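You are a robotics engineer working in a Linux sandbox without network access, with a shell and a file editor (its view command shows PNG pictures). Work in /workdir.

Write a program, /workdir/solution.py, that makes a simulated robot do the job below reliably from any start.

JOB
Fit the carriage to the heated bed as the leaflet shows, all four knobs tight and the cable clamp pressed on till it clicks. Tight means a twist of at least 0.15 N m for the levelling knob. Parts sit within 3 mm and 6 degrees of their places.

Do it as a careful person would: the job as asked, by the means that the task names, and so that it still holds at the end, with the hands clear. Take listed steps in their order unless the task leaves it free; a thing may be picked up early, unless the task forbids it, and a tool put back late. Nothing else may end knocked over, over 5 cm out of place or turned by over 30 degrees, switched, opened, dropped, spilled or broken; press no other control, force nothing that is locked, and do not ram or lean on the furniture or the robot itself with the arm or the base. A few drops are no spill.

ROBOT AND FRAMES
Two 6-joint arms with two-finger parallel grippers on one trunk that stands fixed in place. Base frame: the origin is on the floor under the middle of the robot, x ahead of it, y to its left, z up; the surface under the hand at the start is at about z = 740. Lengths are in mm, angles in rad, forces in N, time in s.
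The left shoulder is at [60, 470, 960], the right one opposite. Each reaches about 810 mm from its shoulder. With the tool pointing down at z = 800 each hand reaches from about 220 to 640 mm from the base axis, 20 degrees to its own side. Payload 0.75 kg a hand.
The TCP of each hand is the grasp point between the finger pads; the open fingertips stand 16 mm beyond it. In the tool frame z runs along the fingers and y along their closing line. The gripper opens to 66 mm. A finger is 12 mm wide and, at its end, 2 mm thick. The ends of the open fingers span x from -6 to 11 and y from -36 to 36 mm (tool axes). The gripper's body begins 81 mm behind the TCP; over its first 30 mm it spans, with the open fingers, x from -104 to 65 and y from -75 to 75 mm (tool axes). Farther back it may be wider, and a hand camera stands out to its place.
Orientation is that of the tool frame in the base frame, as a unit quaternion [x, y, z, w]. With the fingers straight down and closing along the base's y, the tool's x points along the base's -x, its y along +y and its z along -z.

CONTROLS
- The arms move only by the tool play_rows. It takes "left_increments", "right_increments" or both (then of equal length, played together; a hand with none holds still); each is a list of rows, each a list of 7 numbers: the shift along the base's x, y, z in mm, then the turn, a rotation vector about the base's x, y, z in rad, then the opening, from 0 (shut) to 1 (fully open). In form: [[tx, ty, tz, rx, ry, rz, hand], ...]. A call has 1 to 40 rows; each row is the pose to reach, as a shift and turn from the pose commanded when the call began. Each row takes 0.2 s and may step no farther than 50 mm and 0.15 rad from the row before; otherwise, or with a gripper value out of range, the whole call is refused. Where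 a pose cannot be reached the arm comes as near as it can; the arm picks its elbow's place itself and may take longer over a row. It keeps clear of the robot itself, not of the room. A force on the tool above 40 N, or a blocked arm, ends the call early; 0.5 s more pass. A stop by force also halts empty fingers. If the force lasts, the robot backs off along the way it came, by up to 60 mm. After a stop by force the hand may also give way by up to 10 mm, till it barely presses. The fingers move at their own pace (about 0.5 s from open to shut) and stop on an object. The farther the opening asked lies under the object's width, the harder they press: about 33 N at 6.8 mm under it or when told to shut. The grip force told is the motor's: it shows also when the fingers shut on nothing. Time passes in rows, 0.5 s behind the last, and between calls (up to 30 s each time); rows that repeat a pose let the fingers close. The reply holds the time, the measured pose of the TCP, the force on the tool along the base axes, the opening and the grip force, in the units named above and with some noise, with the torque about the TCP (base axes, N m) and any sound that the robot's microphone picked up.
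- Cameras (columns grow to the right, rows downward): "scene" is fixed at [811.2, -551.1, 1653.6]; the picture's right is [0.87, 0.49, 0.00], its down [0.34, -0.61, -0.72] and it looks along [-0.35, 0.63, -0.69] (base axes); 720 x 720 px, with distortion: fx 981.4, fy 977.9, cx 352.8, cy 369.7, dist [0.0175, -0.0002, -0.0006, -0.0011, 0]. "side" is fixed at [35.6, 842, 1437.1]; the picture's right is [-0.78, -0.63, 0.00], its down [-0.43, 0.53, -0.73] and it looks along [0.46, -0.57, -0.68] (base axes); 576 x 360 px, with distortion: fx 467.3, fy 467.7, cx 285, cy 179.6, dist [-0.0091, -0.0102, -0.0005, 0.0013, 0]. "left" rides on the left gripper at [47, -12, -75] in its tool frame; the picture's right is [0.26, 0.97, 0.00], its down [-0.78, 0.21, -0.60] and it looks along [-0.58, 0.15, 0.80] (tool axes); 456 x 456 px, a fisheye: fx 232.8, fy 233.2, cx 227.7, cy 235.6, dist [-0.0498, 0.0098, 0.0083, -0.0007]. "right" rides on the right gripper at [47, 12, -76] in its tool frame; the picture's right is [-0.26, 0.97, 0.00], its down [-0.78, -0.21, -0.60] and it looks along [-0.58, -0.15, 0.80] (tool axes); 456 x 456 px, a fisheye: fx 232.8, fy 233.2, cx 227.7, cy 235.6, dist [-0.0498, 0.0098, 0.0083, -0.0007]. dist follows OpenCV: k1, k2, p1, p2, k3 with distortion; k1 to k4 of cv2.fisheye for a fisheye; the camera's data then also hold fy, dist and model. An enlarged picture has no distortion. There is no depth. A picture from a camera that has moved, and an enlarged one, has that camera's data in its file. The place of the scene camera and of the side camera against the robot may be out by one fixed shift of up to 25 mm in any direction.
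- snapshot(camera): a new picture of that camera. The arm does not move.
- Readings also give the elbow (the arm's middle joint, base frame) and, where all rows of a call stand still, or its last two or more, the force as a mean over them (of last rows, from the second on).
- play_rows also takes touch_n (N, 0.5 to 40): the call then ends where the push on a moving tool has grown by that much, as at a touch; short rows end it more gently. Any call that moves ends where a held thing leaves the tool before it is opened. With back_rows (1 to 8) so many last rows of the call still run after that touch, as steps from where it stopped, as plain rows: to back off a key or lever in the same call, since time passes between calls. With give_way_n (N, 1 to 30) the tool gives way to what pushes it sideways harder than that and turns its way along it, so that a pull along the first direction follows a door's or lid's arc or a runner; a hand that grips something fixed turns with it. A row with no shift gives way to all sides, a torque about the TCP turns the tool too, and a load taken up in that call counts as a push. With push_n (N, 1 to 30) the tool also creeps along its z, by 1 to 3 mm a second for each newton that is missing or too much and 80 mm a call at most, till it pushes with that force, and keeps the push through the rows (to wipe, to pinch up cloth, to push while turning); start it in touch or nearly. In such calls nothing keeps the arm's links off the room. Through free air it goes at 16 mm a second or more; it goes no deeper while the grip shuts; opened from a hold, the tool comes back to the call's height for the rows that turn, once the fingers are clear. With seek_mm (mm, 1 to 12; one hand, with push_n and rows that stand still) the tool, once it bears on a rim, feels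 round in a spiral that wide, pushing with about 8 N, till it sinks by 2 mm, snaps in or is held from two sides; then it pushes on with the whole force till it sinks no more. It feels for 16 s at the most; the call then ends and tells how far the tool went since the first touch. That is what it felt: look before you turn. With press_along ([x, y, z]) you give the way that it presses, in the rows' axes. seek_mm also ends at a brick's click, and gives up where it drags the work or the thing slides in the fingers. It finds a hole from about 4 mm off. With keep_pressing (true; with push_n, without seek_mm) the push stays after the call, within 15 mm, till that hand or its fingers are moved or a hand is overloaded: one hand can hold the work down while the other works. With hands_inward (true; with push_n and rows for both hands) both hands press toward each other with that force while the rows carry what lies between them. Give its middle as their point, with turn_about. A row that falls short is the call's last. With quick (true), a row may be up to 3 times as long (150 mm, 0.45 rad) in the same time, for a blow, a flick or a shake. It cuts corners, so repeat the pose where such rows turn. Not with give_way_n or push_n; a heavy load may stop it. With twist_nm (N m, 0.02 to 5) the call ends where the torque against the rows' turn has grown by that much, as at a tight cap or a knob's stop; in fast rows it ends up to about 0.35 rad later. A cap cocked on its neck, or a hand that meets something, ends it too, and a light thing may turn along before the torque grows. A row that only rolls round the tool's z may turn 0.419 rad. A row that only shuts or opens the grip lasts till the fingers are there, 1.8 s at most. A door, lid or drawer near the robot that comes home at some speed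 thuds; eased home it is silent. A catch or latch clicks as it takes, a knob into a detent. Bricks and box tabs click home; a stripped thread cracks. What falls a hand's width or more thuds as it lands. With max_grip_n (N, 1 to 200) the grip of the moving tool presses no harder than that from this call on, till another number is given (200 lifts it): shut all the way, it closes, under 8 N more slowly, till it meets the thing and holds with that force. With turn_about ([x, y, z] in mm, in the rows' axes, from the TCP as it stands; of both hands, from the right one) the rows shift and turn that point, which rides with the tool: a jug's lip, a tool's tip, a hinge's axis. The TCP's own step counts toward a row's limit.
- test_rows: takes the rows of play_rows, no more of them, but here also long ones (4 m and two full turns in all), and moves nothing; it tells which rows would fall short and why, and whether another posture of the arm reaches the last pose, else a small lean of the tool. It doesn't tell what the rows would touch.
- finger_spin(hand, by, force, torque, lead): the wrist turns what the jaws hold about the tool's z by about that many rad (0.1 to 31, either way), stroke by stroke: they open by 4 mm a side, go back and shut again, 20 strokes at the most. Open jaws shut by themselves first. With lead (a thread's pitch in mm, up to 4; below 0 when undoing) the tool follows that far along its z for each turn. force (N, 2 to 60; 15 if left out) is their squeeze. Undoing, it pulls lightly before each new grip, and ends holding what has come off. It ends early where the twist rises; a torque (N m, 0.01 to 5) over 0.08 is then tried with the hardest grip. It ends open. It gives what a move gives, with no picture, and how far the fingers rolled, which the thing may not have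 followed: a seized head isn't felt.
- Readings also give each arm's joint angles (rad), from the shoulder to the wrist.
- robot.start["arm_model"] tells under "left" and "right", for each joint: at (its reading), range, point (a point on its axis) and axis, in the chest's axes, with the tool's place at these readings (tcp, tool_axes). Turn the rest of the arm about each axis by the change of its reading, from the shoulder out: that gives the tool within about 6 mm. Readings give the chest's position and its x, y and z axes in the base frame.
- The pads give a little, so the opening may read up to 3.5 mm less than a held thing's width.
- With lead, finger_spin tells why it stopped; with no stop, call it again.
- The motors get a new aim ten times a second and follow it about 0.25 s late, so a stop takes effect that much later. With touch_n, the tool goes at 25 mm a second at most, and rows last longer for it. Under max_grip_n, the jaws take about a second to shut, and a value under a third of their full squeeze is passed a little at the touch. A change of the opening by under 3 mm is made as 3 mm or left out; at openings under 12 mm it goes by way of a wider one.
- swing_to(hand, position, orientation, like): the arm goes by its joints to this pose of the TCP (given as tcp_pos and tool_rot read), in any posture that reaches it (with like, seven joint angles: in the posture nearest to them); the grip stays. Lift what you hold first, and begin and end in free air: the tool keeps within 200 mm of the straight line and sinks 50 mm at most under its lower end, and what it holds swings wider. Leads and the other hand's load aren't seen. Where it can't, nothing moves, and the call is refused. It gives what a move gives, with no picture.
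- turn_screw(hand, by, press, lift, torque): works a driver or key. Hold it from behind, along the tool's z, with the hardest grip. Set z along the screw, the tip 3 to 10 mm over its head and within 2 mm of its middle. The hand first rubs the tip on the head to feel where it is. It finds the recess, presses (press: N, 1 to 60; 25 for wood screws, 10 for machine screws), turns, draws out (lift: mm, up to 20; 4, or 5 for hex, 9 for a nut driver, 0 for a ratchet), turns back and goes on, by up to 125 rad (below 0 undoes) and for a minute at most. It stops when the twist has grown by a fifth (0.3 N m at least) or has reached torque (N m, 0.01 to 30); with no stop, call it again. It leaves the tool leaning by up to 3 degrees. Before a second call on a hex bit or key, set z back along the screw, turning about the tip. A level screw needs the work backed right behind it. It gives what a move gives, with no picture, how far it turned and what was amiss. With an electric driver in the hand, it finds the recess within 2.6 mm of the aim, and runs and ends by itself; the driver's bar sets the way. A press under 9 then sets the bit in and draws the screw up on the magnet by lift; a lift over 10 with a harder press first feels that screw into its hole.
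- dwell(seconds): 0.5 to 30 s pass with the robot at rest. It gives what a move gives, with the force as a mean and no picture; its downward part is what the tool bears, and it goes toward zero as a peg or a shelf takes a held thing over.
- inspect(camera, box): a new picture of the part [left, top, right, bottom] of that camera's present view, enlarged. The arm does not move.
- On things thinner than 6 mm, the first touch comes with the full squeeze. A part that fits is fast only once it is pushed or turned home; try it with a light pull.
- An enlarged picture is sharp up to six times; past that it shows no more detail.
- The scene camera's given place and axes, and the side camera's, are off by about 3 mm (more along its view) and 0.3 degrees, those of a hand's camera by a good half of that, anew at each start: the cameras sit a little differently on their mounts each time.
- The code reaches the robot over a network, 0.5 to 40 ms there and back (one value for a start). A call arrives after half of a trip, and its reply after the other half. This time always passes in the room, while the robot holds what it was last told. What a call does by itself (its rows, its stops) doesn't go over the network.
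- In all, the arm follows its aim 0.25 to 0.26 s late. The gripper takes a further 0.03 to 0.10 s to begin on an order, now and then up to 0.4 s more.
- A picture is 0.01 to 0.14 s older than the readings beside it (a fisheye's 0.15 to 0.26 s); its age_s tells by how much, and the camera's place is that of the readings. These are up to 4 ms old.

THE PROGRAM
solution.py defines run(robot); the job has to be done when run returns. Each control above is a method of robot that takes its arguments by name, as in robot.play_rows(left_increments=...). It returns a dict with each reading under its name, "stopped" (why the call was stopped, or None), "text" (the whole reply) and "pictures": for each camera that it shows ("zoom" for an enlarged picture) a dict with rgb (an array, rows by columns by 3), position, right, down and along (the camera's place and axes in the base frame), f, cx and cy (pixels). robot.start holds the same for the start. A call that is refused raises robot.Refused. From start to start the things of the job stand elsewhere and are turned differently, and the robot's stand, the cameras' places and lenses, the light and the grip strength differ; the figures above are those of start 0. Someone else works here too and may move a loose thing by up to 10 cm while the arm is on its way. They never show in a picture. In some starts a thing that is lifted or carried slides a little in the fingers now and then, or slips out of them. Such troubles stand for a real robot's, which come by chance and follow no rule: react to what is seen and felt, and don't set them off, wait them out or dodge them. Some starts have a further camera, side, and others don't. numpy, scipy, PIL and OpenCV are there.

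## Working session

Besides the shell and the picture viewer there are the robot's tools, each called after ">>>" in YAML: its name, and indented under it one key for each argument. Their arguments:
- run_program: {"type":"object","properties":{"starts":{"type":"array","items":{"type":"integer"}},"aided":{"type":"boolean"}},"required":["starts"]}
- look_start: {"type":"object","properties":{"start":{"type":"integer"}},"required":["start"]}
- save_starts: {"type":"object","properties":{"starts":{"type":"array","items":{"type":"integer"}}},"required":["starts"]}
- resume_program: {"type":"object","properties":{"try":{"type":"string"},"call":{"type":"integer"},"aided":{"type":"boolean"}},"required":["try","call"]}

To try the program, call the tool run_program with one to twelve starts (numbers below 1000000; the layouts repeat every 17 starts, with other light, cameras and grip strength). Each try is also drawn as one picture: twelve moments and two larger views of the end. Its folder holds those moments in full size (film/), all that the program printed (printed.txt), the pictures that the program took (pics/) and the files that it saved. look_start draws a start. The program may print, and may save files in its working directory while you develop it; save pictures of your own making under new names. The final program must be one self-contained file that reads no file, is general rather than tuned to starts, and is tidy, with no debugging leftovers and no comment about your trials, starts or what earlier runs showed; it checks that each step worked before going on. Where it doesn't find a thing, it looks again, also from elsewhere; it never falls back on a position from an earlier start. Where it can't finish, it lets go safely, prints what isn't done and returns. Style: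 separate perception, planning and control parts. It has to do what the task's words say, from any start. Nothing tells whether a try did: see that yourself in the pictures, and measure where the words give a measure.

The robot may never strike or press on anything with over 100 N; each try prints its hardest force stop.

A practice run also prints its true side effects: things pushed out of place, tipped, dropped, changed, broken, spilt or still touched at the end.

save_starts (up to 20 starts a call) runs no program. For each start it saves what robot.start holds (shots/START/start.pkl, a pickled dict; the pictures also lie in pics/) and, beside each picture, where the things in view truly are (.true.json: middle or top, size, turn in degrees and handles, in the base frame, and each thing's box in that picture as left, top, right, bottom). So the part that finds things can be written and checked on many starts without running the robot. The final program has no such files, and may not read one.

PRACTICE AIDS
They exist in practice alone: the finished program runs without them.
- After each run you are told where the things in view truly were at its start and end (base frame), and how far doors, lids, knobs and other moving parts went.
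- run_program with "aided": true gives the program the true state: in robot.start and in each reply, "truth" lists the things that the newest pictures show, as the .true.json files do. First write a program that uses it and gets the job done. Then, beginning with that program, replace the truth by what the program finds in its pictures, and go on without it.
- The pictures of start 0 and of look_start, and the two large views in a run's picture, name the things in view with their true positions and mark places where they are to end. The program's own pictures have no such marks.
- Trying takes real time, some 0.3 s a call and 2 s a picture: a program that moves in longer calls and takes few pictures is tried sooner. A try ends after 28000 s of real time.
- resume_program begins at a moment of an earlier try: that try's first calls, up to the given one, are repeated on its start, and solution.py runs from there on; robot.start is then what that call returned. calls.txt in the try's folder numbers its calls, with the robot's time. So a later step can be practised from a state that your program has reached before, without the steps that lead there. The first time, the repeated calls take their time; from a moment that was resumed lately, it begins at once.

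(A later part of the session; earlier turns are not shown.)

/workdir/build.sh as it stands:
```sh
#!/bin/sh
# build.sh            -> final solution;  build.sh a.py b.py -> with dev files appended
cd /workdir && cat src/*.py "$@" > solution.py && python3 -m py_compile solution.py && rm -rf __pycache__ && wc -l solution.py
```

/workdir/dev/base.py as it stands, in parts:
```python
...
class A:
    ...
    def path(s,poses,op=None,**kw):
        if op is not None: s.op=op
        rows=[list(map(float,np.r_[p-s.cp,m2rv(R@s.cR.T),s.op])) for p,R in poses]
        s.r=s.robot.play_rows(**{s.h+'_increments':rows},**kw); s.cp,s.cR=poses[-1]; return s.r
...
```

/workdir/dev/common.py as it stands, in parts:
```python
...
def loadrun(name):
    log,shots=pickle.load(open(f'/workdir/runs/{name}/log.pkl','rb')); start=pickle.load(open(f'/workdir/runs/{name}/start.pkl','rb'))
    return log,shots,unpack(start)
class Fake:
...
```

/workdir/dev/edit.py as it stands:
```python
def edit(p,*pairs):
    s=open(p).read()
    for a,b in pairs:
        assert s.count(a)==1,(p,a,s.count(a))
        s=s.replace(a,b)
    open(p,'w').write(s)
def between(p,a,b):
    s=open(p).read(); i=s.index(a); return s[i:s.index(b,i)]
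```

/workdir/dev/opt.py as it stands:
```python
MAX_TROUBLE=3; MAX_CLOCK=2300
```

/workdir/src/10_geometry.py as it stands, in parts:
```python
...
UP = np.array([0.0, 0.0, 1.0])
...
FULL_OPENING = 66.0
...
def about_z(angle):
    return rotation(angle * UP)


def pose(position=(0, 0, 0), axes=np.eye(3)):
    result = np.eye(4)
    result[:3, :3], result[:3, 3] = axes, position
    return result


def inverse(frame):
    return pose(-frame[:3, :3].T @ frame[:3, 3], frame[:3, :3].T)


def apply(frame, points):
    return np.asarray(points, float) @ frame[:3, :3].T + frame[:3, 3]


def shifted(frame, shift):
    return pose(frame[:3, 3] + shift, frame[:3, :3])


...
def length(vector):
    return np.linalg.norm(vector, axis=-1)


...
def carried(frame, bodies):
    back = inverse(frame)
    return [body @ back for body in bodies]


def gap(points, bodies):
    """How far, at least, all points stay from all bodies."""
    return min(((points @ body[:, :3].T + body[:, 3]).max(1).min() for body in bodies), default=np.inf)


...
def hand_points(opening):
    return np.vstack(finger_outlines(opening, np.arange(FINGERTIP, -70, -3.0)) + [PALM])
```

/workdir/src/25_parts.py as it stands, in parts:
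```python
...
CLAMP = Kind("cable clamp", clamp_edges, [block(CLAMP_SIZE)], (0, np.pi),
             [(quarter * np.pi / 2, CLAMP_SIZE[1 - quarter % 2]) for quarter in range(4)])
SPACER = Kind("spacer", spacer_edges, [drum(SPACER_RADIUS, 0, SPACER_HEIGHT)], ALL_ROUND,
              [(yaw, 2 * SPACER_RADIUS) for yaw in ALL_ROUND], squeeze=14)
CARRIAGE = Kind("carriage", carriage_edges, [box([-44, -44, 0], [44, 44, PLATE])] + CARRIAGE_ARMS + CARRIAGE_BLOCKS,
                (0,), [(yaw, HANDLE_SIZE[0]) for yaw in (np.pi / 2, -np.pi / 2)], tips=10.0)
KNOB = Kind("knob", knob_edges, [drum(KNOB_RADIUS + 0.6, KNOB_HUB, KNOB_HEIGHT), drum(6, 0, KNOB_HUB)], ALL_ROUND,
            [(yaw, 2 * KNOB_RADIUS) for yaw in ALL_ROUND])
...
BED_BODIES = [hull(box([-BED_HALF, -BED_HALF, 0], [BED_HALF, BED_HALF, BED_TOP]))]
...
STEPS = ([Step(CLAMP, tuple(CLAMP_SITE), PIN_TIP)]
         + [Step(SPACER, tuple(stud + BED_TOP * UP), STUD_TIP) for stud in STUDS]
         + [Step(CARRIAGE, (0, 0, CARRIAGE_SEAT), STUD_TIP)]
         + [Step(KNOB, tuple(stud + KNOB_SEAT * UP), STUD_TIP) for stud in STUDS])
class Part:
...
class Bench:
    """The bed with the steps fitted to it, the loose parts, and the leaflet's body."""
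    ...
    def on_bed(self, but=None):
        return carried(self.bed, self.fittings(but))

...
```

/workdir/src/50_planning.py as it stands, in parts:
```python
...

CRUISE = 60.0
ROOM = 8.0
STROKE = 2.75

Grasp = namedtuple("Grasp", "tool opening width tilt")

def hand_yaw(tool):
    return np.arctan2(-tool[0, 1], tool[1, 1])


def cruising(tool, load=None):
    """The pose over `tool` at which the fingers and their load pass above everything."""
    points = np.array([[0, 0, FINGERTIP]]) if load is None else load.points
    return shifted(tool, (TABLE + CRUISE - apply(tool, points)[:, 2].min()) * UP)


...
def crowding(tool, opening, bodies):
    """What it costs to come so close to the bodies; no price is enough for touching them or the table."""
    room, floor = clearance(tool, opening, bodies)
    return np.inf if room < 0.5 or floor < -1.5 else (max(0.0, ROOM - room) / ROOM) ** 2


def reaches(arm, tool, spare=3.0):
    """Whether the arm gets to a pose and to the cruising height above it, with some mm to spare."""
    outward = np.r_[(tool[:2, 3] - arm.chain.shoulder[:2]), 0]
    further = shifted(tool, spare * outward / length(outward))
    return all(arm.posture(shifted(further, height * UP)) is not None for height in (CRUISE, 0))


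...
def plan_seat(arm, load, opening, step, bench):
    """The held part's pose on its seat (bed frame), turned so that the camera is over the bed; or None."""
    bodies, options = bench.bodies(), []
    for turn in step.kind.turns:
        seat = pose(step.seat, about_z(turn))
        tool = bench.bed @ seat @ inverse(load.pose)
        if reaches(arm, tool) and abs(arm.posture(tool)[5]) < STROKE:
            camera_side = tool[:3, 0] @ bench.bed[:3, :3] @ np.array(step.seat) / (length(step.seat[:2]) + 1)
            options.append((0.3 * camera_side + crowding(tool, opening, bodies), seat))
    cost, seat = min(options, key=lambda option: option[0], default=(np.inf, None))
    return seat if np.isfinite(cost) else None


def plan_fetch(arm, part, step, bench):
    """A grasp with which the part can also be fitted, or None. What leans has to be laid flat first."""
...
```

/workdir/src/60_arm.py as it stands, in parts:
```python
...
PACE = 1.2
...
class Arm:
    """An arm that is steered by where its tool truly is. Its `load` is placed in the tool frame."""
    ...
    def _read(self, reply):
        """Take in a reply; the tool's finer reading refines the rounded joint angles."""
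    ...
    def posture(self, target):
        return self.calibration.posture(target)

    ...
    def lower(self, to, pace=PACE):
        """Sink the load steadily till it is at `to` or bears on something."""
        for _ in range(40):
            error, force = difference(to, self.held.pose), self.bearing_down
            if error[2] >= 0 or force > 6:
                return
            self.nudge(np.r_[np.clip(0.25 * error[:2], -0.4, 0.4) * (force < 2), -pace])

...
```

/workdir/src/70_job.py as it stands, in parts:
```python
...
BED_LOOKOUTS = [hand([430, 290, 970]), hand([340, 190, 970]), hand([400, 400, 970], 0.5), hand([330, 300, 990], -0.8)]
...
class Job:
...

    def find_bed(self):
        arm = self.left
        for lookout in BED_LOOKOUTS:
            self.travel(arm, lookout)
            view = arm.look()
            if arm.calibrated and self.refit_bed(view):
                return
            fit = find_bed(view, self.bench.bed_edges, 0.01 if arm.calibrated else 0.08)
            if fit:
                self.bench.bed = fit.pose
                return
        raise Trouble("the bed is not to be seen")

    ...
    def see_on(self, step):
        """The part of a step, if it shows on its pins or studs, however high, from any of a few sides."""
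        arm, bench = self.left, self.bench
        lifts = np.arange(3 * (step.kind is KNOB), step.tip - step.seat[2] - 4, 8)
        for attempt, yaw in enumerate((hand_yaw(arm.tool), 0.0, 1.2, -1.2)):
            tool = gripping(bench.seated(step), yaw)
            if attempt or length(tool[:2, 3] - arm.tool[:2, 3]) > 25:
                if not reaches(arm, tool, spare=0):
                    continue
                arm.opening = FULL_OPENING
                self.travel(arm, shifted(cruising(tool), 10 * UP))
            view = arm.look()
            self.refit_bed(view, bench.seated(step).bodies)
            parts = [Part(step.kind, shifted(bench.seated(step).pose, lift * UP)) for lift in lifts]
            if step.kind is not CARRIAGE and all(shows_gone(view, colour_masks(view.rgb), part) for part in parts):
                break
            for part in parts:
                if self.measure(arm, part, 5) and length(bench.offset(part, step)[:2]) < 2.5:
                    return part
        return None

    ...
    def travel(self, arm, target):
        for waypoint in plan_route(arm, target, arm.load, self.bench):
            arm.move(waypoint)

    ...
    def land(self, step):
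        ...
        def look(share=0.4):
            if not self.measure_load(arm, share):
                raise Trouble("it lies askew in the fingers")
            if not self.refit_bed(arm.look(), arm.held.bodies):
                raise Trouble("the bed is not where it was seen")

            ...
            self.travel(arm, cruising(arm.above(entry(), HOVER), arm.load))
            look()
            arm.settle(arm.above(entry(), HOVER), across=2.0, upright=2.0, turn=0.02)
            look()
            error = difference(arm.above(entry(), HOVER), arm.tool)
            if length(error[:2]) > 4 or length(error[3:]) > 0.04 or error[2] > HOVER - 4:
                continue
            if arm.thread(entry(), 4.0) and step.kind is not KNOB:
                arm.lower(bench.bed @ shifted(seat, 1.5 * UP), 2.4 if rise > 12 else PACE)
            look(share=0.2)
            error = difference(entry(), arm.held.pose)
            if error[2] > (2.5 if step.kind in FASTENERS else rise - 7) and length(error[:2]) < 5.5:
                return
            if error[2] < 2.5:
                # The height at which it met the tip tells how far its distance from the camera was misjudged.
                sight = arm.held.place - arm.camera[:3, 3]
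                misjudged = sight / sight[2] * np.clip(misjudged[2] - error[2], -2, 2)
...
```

View /workdir/v/a.png

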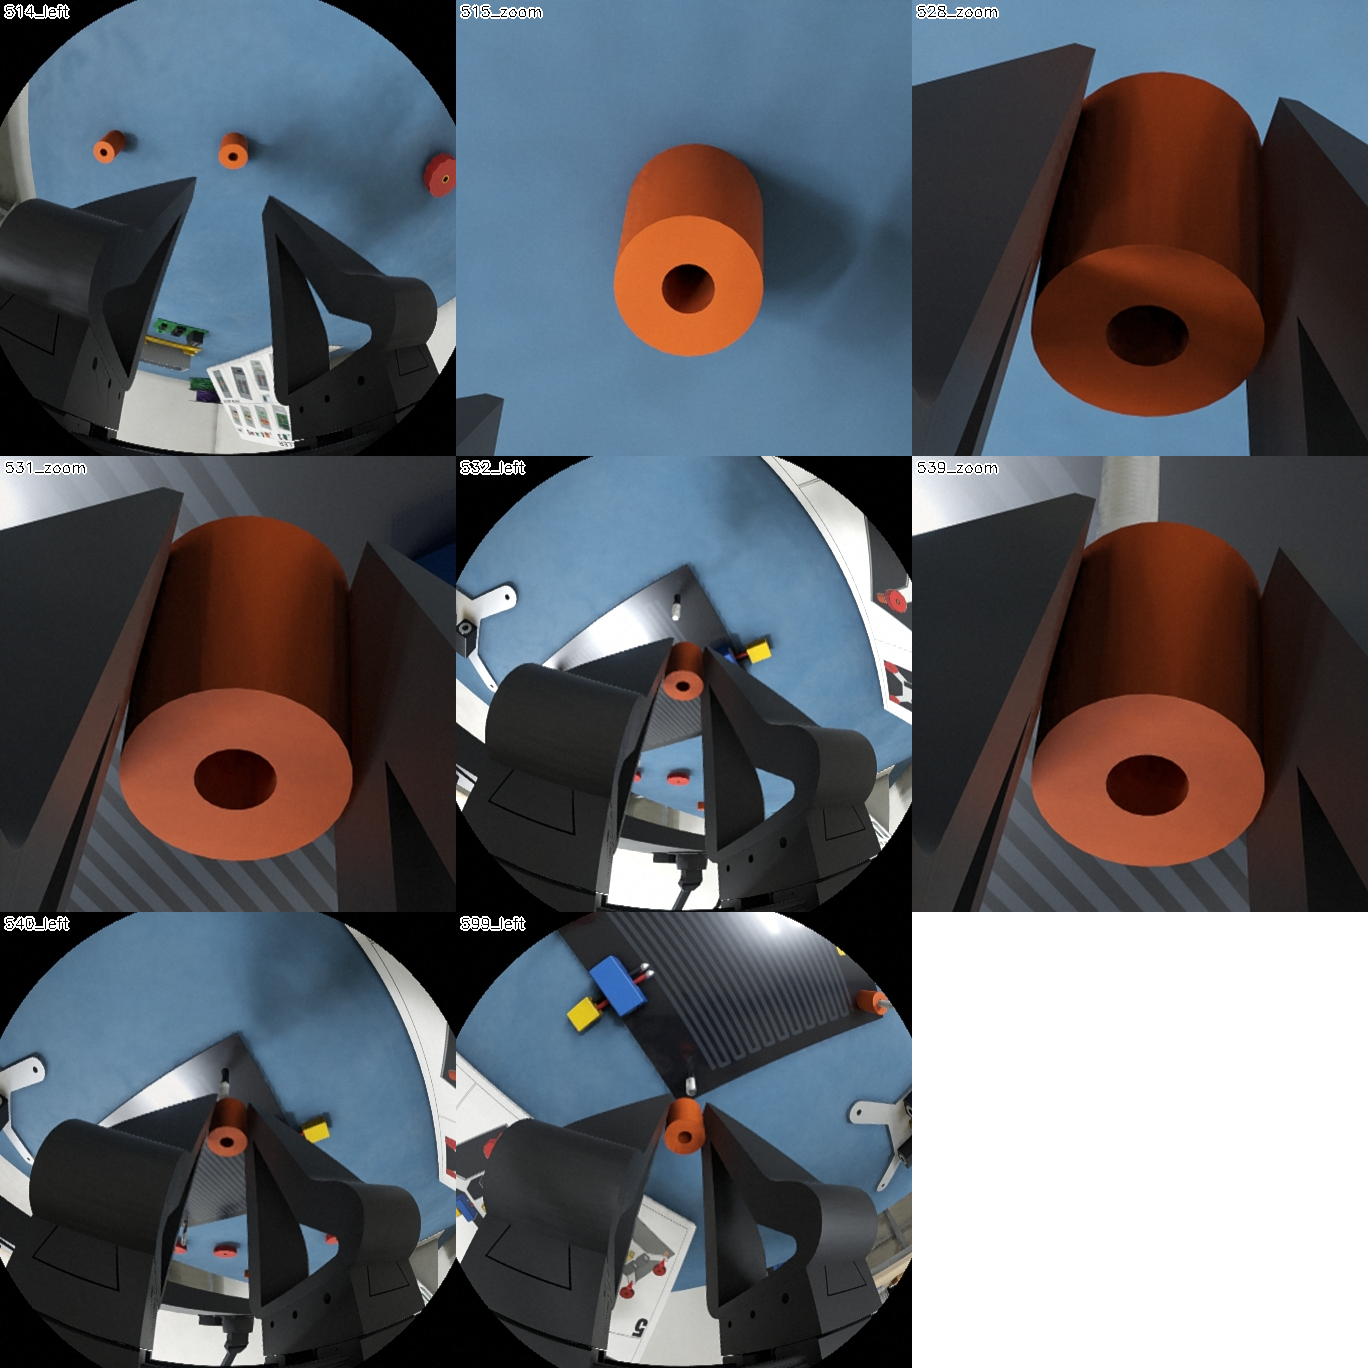

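```bash
cd /workdir && cat > dev/t61.py <<'EOF'
exec(open('/workdir/dev/common.py').read())
KINDS={k.name:k for k in (CLAMP,SPACER,KNOB,CARRIAGE)}
def state(run,call):
    log,shots,start=loadrun(run)
    S=pickle.loads(pickle.load(open(f'/workdir/runs/{run}/states.pkl','rb'))[call]); b=Bench(); b.__dict__.update(S['bench'])
    b.fitted=[STEPS[i] for i in b.fitted]; b.loose=[Part(KINDS[k],P) for k,P in b.loose]
    arm=Arm(Fake(start),'left'); arm.calibration.errors=S['arms'][0]['errors']
    return log,shots,b,arm
def at(arm,log,n): arm._read([r for m,f,k,r in log if m<=n and 'left_tcp_pos' in r][-1])
if __name__=='__main__':
    log,shots,b,arm=state('035_start67',331); step=STEPS[3]
    at(arm,log,336); s=[s for s in shots if s['tag']=='standing' and s['n']==336][0]; part=Part(SPACER,s['fit'][0])
    b.loose=[p for p in b.loose if length(p.place-part.place)>10]
    g=plan_fetch(arm,part,step,b); plan=Part(SPACER,inverse(g.tool)@part.pose)
    at(arm,log,346); s=[s for s in shots if s['tag']=='held' and s['n']==346][0]; real=Part(SPACER,inverse(arm.tool)@s['fit'][0])
    print(plan.place,real.place,g.tilt)
    for name,load in (('plan',plan),('real',real)):
        print(name)
        for turn in SPACER.turns:
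            tool=b.bed@pose(step.seat,about_z(turn))@inverse(load.pose)
            if reaches(arm,tool): 
                pts=apply(tool,hand_points(g.opening))
                print('  yaw %.2f'%hand_yaw(tool),'side %.2f'%(tool[:3,0]@b.bed[:3,:3]@np.array(step.seat)/(length(step.seat[:2])+1)),'j',arm.posture(tool),'bed %.1f fit %.1f leaf %.1f'%(gap(pts,carried(b.bed,BED_BODIES)),gap(pts,b.on_bed()),gap(pts,b.leaflet)))
EOF
python3 dev/t61.py
```

```text
[ 4.27 -0.01 20.89] [ 4.25  0.11 19.25] 0.35000000000000003
plan
  yaw 2.23 side -0.01 j [ 0.29  1.    0.99 -0.18  1.49  2.58] bed 2.0 fit 12.0 leaf 82.9
  yaw 2.49 side 0.23 j [ 0.26  1.04  0.91 -0.11  1.56  2.78] bed 2.0 fit 11.8 leaf 76.1
  yaw -3.01 side 0.80 j [ 0.17  1.05  0.9   0.12  1.58 -2.85] bed 2.0 fit 12.6 leaf 85.8
  yaw -2.74 side 0.89 j [ 0.14  1.01  0.97  0.19  1.51 -2.65] bed 2.0 fit 12.1 leaf 80.6
  yaw -2.48 side 0.92 j [ 0.11  0.97  1.06  0.26  1.42 -2.44] bed 2.0 fit 12.6 leaf 77.3
  yaw -2.22 side 0.89 j [ 0.09  0.91  1.17  0.32  1.31 -2.24] bed 2.0 fit 12.1 leaf 75.9
  yaw -1.96 side 0.80 j [ 0.08  0.86  1.28  0.38  1.19 -2.05] bed 2.0 fit 12.6 leaf 81.8
  yaw -1.70 side 0.65 j [ 0.07  0.8   1.39  0.42  1.05 -1.85] bed 2.0 fit 12.1 leaf 94.3
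  yaw -1.43 side 0.46 j [ 0.08  0.75  1.49  0.46  0.92 -1.64] bed 2.0 fit 12.6 leaf 112.9
  yaw -1.17 side 0.23 j [ 0.09  0.71  1.59  0.47  0.78 -1.4 ] bed 2.0 fit 12.1 leaf 127.4
  yaw -0.91 side -0.01 j [ 0.11  0.67  1.66  0.44  0.66 -1.12] bed 2.0 fit 12.6 leaf 119.2
  yaw -0.65 side -0.25 j [ 0.15  0.65  1.71  0.35  0.55 -0.77] bed 2.0 fit 12.1 leaf 116.9
  yaw -0.39 side -0.48 j [ 0.19  0.63  1.74  0.17  0.48 -0.33] bed 2.0 fit 12.6 leaf 120.7
  yaw -0.13 side -0.67 j [ 0.23  0.63  1.75 -0.07  0.47  0.17] bed 2.0 fit 12.1 leaf 130.4
  yaw 0.14 side -0.82 j [ 0.27  0.64  1.73 -0.27  0.53  0.64] bed 2.0 fit 12.6 leaf 142.6
  yaw 0.40 side -0.91 j [ 0.3   0.66  1.68 -0.39  0.62  1.02] bed 2.0 fit 11.8 leaf 132.0
  yaw 0.66 side -0.94 j [ 0.33  0.7   1.61 -0.43  0.74  1.32] bed 2.0 fit 12.0 leaf 121.5
  yaw 0.92 side -0.91 j [ 0.35  0.74  1.52 -0.43  0.88  1.56] bed 2.0 fit 12.1 leaf 116.8
  yaw 1.18 side -0.82 j [ 0.35  0.79  1.42 -0.4   1.01  1.78] bed 2.0 fit 12.6 leaf 118.2
  yaw 1.45 side -0.67 j [ 0.35  0.84  1.31 -0.36  1.15  1.98] bed 2.0 fit 12.1 leaf 125.7
  yaw 1.71 side -0.48 j [ 0.34  0.9   1.2  -0.3   1.27  2.18] bed 2.0 fit 12.6 leaf 115.5
  yaw 1.97 side -0.25 j [ 0.32  0.95  1.09 -0.24  1.39  2.38] bed 2.0 fit 12.1 leaf 96.3
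real
  yaw -1.70 side 0.65 j [ 0.07  0.81  1.39  0.43  1.05 -1.85] bed 0.4 fit 11.9 leaf 93.9
  yaw -1.43 side 0.46 j [ 0.08  0.76  1.5   0.46  0.91 -1.64] bed 0.4 fit 12.4 leaf 112.3
  yaw -1.17 side 0.23 j [ 0.09  0.71  1.59  0.47  0.78 -1.4 ] bed 0.4 fit 11.9 leaf 126.9
  yaw -0.91 side -0.01 j [ 0.11  0.68  1.66  0.45  0.65 -1.12] bed 0.4 fit 12.4 leaf 118.6
  yaw -0.65 side -0.25 j [ 0.15  0.65  1.71  0.35  0.55 -0.77] bed 0.4 fit 11.9 leaf 116.2
  yaw -0.39 side -0.48 j [ 0.19  0.64  1.74  0.17  0.48 -0.33] bed 0.4 fit 12.4 leaf 119.9
  yaw -0.13 side -0.67 j [ 0.23  0.63  1.75 -0.07  0.47  0.18] bed 0.4 fit 11.9 leaf 129.5
  yaw 0.14 side -0.82 j [ 0.27  0.65  1.72 -0.27  0.52  0.65] bed 0.4 fit 12.4 leaf 141.4
  yaw 0.40 side -0.91 j [ 0.3   0.67  1.68 -0.39  0.62  1.02] bed 0.4 fit 11.7 leaf 130.9
  yaw 0.66 side -0.94 j [ 0.33  0.7   1.61 -0.43  0.74  1.32] bed 0.4 fit 11.7 leaf 120.4
  yaw 0.92 side -0.91 j [ 0.35  0.74  1.52 -0.43  0.87  1.56] bed 0.4 fit 11.9 leaf 115.7
  yaw 1.18 side -0.82 j [ 0.35  0.79  1.42 -0.4   1.01  1.78] bed 0.4 fit 12.4 leaf 117.1
  yaw 1.45 side -0.67 j [ 0.35  0.85  1.31 -0.36  1.14  1.98] bed 0.4 fit 11.9 leaf 124.7
  yaw 1.71 side -0.48 j [ 0.34  0.9   1.2  -0.3   1.27  2.18] bed 0.4 fit 12.4 leaf 114.6
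  yaw 1.97 side -0.25 j [ 0.32  0.95  1.09 -0.24  1.39  2.38] bed 0.4 fit 11.9 leaf 95.5
  yaw 2.23 side -0.01 j [ 0.29  1.    0.99 -0.18  1.48  2.58] bed 0.4 fit 11.9 leaf 82.2
  yaw 2.49 side 0.23 j [ 0.26  1.04  0.92 -0.11  1.56  2.78] bed 0.4 fit 11.9 leaf 75.5
  yaw -3.01 side 0.80 j [ 0.17  1.05  0.9   0.12  1.57 -2.86] bed 0.4 fit 12.4 leaf 85.4
  yaw -2.74 side 0.89 j [ 0.14  1.01  0.97  0.2   1.51 -2.65] bed 0.4 fit 11.9 leaf 80.3
  yaw -2.48 side 0.92 j [ 0.11  0.97  1.06  0.26  1.42 -2.44] bed 0.4 fit 12.4 leaf 77.0
  yaw -2.22 side 0.89 j [ 0.09  0.92  1.17  0.32  1.3  -2.25] bed 0.4 fit 11.9 leaf 75.6
  yaw -1.96 side 0.80 j [ 0.08  0.86  1.28  0.38  1.18 -2.05] bed 0.4 fit 12.4 leaf 81.4
```

```bash
cd /workdir && cat > dev/t62.py <<'EOF'
exec(open('/workdir/dev/common.py').read())
import os
for run in sys.argv[1:]:
    log,shots,start=loadrun(run); rows=[]
    for s in shots:
        if s['tag']=='way' and len(s['way']):
            W=s['way']
            if s['name']=='thread':
                free=W[(W[:,2]<-2.5)&(W[:,2]>-8),6]; ent=W[(W[:,2]>=-2.5),6]
                rows.append('T%d[%s|%s|d%.1f]'%(s['n'],'%.1f'%free.max() if len(free) else '-','%.1f'%ent.max() if len(ent) else '-',W[-1,2]))
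            else: rows.append('L[%.1f,%.1f|%.1f]'%(np.median(W[:,6]),W[:,6].max(),W[-1,2]))
    print(run,' '.join(rows)); print()
EOF
python3 dev/t62.py 032_start34 032_start36 032_start37 032_start38 033_start41 033_start43 033_start44 033_start45 035_start47 035_start48 035_start49 035_start67
```

```text
032_start34 L[1.6,6.1|0.1] T200[0.2|1.4|d4.9] L[2.0,3.9|0.0] T299[-0.4|0.1|d5.3] L[-1.1,2.3|0.3] T368[0.2|4.5|d0.3] T399[0.1|0.6|d4.4] L[-0.8,1.2|0.7] T468[0.4|0.9|d4.2] L[-0.3,1.9|0.8] L[2.1,5.9|1.0] T572[0.5|1.3|d4.8] L[-0.8,-0.2|0.8] T651[-1.8|4.2|d-0.6] T712[-1.4|-1.9|d4.1] L[-2.3,0.6|0.2] T782[0.1|0.4|d4.6]

032_start36 L[2.3,6.4|-6.0] T263[0.9|1.2|d5.3] L[4.1,6.7|0.0] T343[0.8|1.9|d4.7] L[-0.0,1.2|0.5] T411[3.3|2.5|d4.4] L[-0.1,2.1|1.3] T484[1.9|1.7|d4.2] L[0.8,1.9|0.3] T559[1.0|2.6|d4.5] L[-0.5,0.8|1.1] T640[-0.5|0.5|d4.6] L[-1.8,1.5|0.8] T696[0.7|4.7|d-1.6] T731[1.4|1.1|d4.7]

032_start37 L[-0.4,0.2|0.2] T185[1.2|0.5|d4.2] L[3.2,6.0|-0.1] T289[-0.4|1.1|d5.2] L[0.2,1.5|0.5] T355[1.7|3.3|d4.5] L[0.2,2.2|1.0] T422[0.9|1.4|d4.0] L[0.2,1.3|0.5] T494[1.4|1.3|d5.4] L[0.7,1.3|1.0] L[0.6,7.7|-1.6] T595[1.1|0.8|d4.9] L[-0.4,6.1|-13.2]

032_start38 L[2.4,5.3|0.1] T224[0.4|0.9|d4.2] L[3.2,6.0|-0.1] T303[1.5|0.2|d4.1] L[-0.2,0.7|0.0] T375[0.3|4.5|d0.7] T401[8.9|-|d-3.5] T431[1.4|1.3|d4.8] L[-0.5,6.3|-0.4] T498[1.1|2.2|d5.3] L[0.1,1.1|0.5] T563[1.4|2.6|d4.8] L[-0.2,0.8|1.0] T640[2.0|5.0|d-1.5] T683[-1.1|-0.6|d4.4] L[-1.3,1.5|0.2] T741[1.6|3.8|d4.5]

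033_start41 L[2.7,6.6|-1.7] T272[0.7|1.5|d5.7] L[1.3,1.3|0.0] T340[1.1|1.6|d4.1] L[0.8,1.6|0.1] T405[1.1|2.1|d4.0] L[0.3,2.1|1.4] T469[1.7|1.2|d4.0] L[0.8,2.7|0.3] T540[1.0|1.5|d4.3] L[-0.3,1.6|0.4] T607[0.5|-0.4|d4.2] L[-0.6,-0.3|0.1] T674[0.4|1.2|d4.7] T799[2.7|1.9|d4.6] T928[1.1|0.7|d4.3] L[1.4,6.7|-2.2] T1117[2.0|6.2|d1.2] T1149[1.7|5.0|d2.8]

033_start43 L[3.8,6.8|-7.0] T142[0.8|0.7|d5.2] L[3.6,6.3|-0.0] T239[0.8|2.6|d4.4] L[1.4,4.4|0.2] T305[1.2|1.1|d5.0] L[-0.0,1.8|1.3] T388[0.8|0.7|d4.9] L[-1.1,1.1|0.4] T461[0.6|1.3|d4.4] L[-0.6,1.2|1.3] T543[-1.0|5.6|d-1.5] T581[-0.3|4.4|d0.0] T615[-1.0|0.3|d4.2] L[-2.0,1.1|0.6] T677[1.6|0.9|d4.3] T811[-0.2|2.3|d4.5] T930[1.1|4.2|d-0.4] T1049[0.4|0.4|d4.7]

033_start44 L[2.3,6.1|-2.2] T157[-0.1|2.3|d4.4] L[1.6,3.1|0.1] T233[0.8|3.2|d5.9] L[-0.1,3.3|0.1] T294[1.4|1.8|d4.8] L[-0.5,2.8|1.2] T383[1.4|1.2|d5.0] L[-0.6,0.5|0.8] T459[1.0|1.8|d5.2] L[-0.8,2.3|1.2] T529[-1.5|-0.9|d5.1] L[-0.9,-0.2|1.0] T595[0.5|1.1|d4.8] T744[0.9|1.6|d5.6] T860[0.5|1.0|d5.2] L[3.2,6.1|-3.0] T1022[0.4|-0.1|d4.2]

033_start45 L[2.2,6.0|-0.8] T179[0.7|1.3|d4.2] L[3.9,6.4|0.4] T281[0.8|0.9|d4.3] L[0.9,2.0|0.2] T359[1.5|5.7|d0.4] T390[2.3|2.2|d5.1] L[0.3,2.2|0.4] T468[1.4|1.4|d4.0] L[0.3,2.4|0.8] T533[1.1|2.1|d5.4] L[-1.2,-0.2|1.7] T596[-0.4|5.1|d-0.7] T630[-0.3|-0.1|d5.8] L[-1.9,-1.2|0.3] T686[1.2|0.9|d4.7] T811[0.8|1.8|d4.2] T925[0.4|2.2|d4.4] T1073[-0.0|1.1|d5.8]

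035_start47 L[3.4,6.4|-3.2] T148[-0.4|0.8|d4.8] L[2.1,3.4|0.1] T227[0.6|1.3|d4.0] L[-0.0,1.5|0.2] T289[0.3|0.3|d4.7] L[-0.3,0.3|0.4] T370[1.2|1.5|d6.1] L[0.2,1.8|1.1] T441[1.4|2.1|d5.4] L[-1.8,-0.6|0.6] T510[-1.3|-1.1|d4.4] L[-1.1,-0.7|0.4] T573[0.9|-0.2|d4.8] T703[0.5|-0.0|d4.4] T825[0.8|1.2|d4.2] T948[1.2|0.6|d4.1]

035_start48 L[1.8,6.8|-1.8] T189[0.7|-0.0|d4.8] L[1.6,2.4|0.1] T271[0.3|1.4|d4.5] L[-0.6,2.1|0.1] T346[-0.1|0.9|d4.6] L[-0.6,0.5|1.5] T411[0.5|0.2|d4.5] L[-1.0,-0.5|0.3] T475[1.1|5.0|d-0.3] T508[0.9|0.2|d4.4] L[0.0,0.9|0.9] T647[-1.0|4.3|d-1.0] T686[-0.1|2.4|d6.7] L[-2.1,-0.8|0.6] T753[-0.1|-0.0|d4.3] T877[1.3|-0.5|d4.5] T995[0.5|0.5|d5.3] L[2.5,6.1|-1.7] T1071[0.0|1.5|d4.0] T1206[0.4|1.0|d4.7]

035_start49 L[2.4,6.3|-1.0] T192[0.5|1.9|d4.8] L[2.9,5.2|0.1] T321[0.2|0.2|d4.7] L[0.1,4.1|0.0] T394[0.3|2.3|d4.9] L[0.5,1.4|1.1] T464[0.6|0.1|d4.0] L[-0.1,1.7|0.6] T528[-0.1|0.8|d4.0] L[0.4,1.8|0.8] L[-1.8,6.1|-1.8] T660[-0.5|-1.7|d5.5] L[-1.6,3.1|0.0] T715[0.3|1.2|d4.0] T848[0.6|3.3|d4.6] T974[0.3|0.7|d5.2] T1102[-0.1|-0.2|d4.7]

035_start67 T99[1.2|1.6|d4.2] L[2.5,4.7|0.0] T176[1.9|1.0|d4.3] L[0.1,0.2|0.0] T235[2.3|5.2|d0.8] T264[2.3|5.1|d-1.3] T309[1.1|1.1|d4.3] L[-0.9,1.8|0.2] L[1.3,7.0|-2.9] T421[1.6|1.2|d5.6] L[1.1,2.0|0.7] T486[1.2|1.2|d4.1] L[0.4,6.0|-15.1] T531[1.6|1.7|d5.4] L[-0.1,6.9|0.2] T603[-0.4|4.4|d-0.9] T643[-0.6|0.7|d4.5] L[-1.8,-0.8|0.1] T707[0.6|1.7|d4.6] T849[1.3|1.2|d4.1] T966[1.4|1.7|d5.1] T1101[0.8|4.5|d0.5]
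```

```bash
cd /workdir && cat > /tmp/e6.py <<'EOF'
import sys; sys.path.insert(0,'/workdir/dev')
from edit import edit
edit('/workdir/src/50_planning.py',
 ("""        if reaches(arm, tool) and abs(arm.posture(tool)[5]) < STROKE:
            camera_side = tool[:3, 0] @ bench.bed[:3, :3] @ np.array(step.seat) / (length(step.seat[:2]) + 1)
            options.append((0.3 * camera_side + crowding(tool, opening, bodies), seat))
""","""        outward = tool[:3, 0] @ bench.bed[:3, :3] @ np.array(step.seat) / (length(step.seat[:2]) + 1)
        if outward < 0.35 and reaches(arm, tool) and abs(arm.posture(tool)[5]) < STROKE:
            options.append((0.3 * outward + crowding(shifted(tool, LET_GO * UP), opening, bodies), seat))
"""),
 ("""ROOM = 8.0
""","""ROOM = 8.0
LET_GO = 2.5
"""))
edit('/workdir/src/70_job.py',
 ("""    def find_bed(self):
        arm = self.left
        for lookout in BED_LOOKOUTS:
            self.travel(arm, lookout)
            view = arm.look()
""","""    def look_from(self, lookout):
        self.left.opening = FULL_OPENING
        self.travel(self.left, lookout)
        return self.left.look()

    def find_bed(self):
        arm = self.left
        for lookout in BED_LOOKOUTS:
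            view = self.look_from(lookout)
"""),
 ("""            self.travel(arm, lookout)
            views.append(arm.look())
""","""            views.append(self.look_from(lookout))
"""),
 ("""                arm.opening = FULL_OPENING
                self.travel(arm, shifted(cruising(tool), 10 * UP))
            view = arm.look()
""","""                arm.opening = FULL_OPENING
                self.travel(arm, shifted(cruising(tool), 10 * UP))
            view = arm.look()
"""),
 ("arm.lower(bench.bed @ shifted(seat, 1.5 * UP), 2.4 if rise > 12 else PACE)","arm.lower(bench.bed @ shifted(seat, LET_GO * UP), 2.4 if rise > 12 else PACE)"))
EOF
python3 /tmp/e6.py; grep -n "LET_GO" src/*.py; grep -h "lower.*end" runs/035_start4*/trace.txt | cut -c1-110 | head -30
```

```text
src/50_planning.py:7:LET_GO = 2.5
src/50_planning.py:72:            options.append((0.3 * outward + crowding(shifted(tool, LET_GO * UP), opening, bodies), seat))
src/70_job.py:361:                arm.lower(bench.bed @ shifted(seat, LET_GO * UP), 2.4 if rise > 12 else PACE)
[89 152]    lower 13 end [-0.1 1.68 -3.22 0.39 0.45 -0.12 6.36]
[152 223]  lower 4 end [ 0.44 -0.1 0.05 0.3 0.04 -0.18 3.41]
[239 304]  lower 12 end [ 0.7 -0.69 0.2 -0.51 -0.4 -0.18 1.47]
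[300 368]  lower 11 end [ 0.42 -0.19 0.39 -0.36 -0.72 -0.24 0.3 ]
[380 462]  lower 10 end [ 0.96 -0.26 1.09 0.14 -1.48 -0.69 -1.49]
[451 536]  lower 10 end [ 0.5 -0.25 0.58 -0.88 -0.9 -0.26 -2.5 ]
[514 616]  lower 4 end [ 1.16 -0.42 0.36 -0.34 -0.25 0.03 -1.09]
[131 222]    lower 13 end [-0.73 -2.67 -1.85 -0.19 0.1 -0.35 6.84]
[193 296]  lower 4 end [ 0.02 -0.25 0.11 1.06 -0.73 0.26 2.37]
[283 379]  lower 12 end [ 0.87 -0.73 0.12 -0.1 -1.07 -0.23 1.96]
[357 454]  lower 11 end [ 1.03 -0.5 1.48 -0.25 -1.01 -0.52 -0.83]
[422 539]  lower 11 end [ 0.2 -0.01 0.31 0.56 -0.72 -0.1 -1.35]
[520 635]  lower 12 end [ 0.03 -0.21 0.94 -0.06 -0.13 -0.01 -0.38]
[690 823]  lower 4 end [-0.26 0.36 0.58 0. 0.21 0.11 -0.82]
[1012 1266]  lower 11 end [-1.28 -1.67 -1.69 -0.03 -0.07 -0.24 6.14]
[138 219]    lower 15 end [-1.74 -4.74 -0.97 -0.45 0.16 -0.04 6.27]
[197 290]  lower 5 end [ 0.51 -0.4 0.08 0.06 -1.05 -0.12 5.2 ]
[334 431]  lower 13 end [-0.03 0.24 0.02 0.27 0.2 -0.09 4.14]
[405 503]  lower 11 end [ 1.18 -0.26 1.1 -0.37 -0.63 -0.07 0.09]
[476 594]  lower 12 end [ 0.27 0.17 0.59 -0.19 -0.32 0.61 1.67]
[540 664]  lower 12 end [ 0.95 -0.19 0.75 0.14 -0.02 0.16 1.85]
[583 732]  lower 9 end [ 0.76 -0.77 -1.81 0.08 -0.19 -0.07 6.11]
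[665 839]  lower 5 end [-0.18 0.08 0.05 -0.04 -0.22 -0.04 3.1 ]
```

```bash
cd /workdir && sed -i 's/^LET_GO = 2.5$/LET_GO = 1.5/' src/50_planning.py && python3 - <<'EOF'
import sys; sys.path.insert(0,'/workdir/dev')
from edit import edit
edit('/workdir/src/50_planning.py',
 ("""CRUISE = 60.0
ROOM = 8.0
LET_GO = 1.5
STROKE = 2.75
""","""CRUISE = 60.0  # over the table, for whatever travels
ROOM = 8.0  # that the hand likes to have round it
LET_GO = 1.5  # over its seat, a part is let go
STROKE = 2.75  # of the roll joint, either way
"""))
EOF
echo "MAX_TROUBLE=8; MAX_CLOCK=3200" > dev/opt.py && ./build.sh dev/hooks.py dev/opt.py
```

```text
1882 solution.py
```

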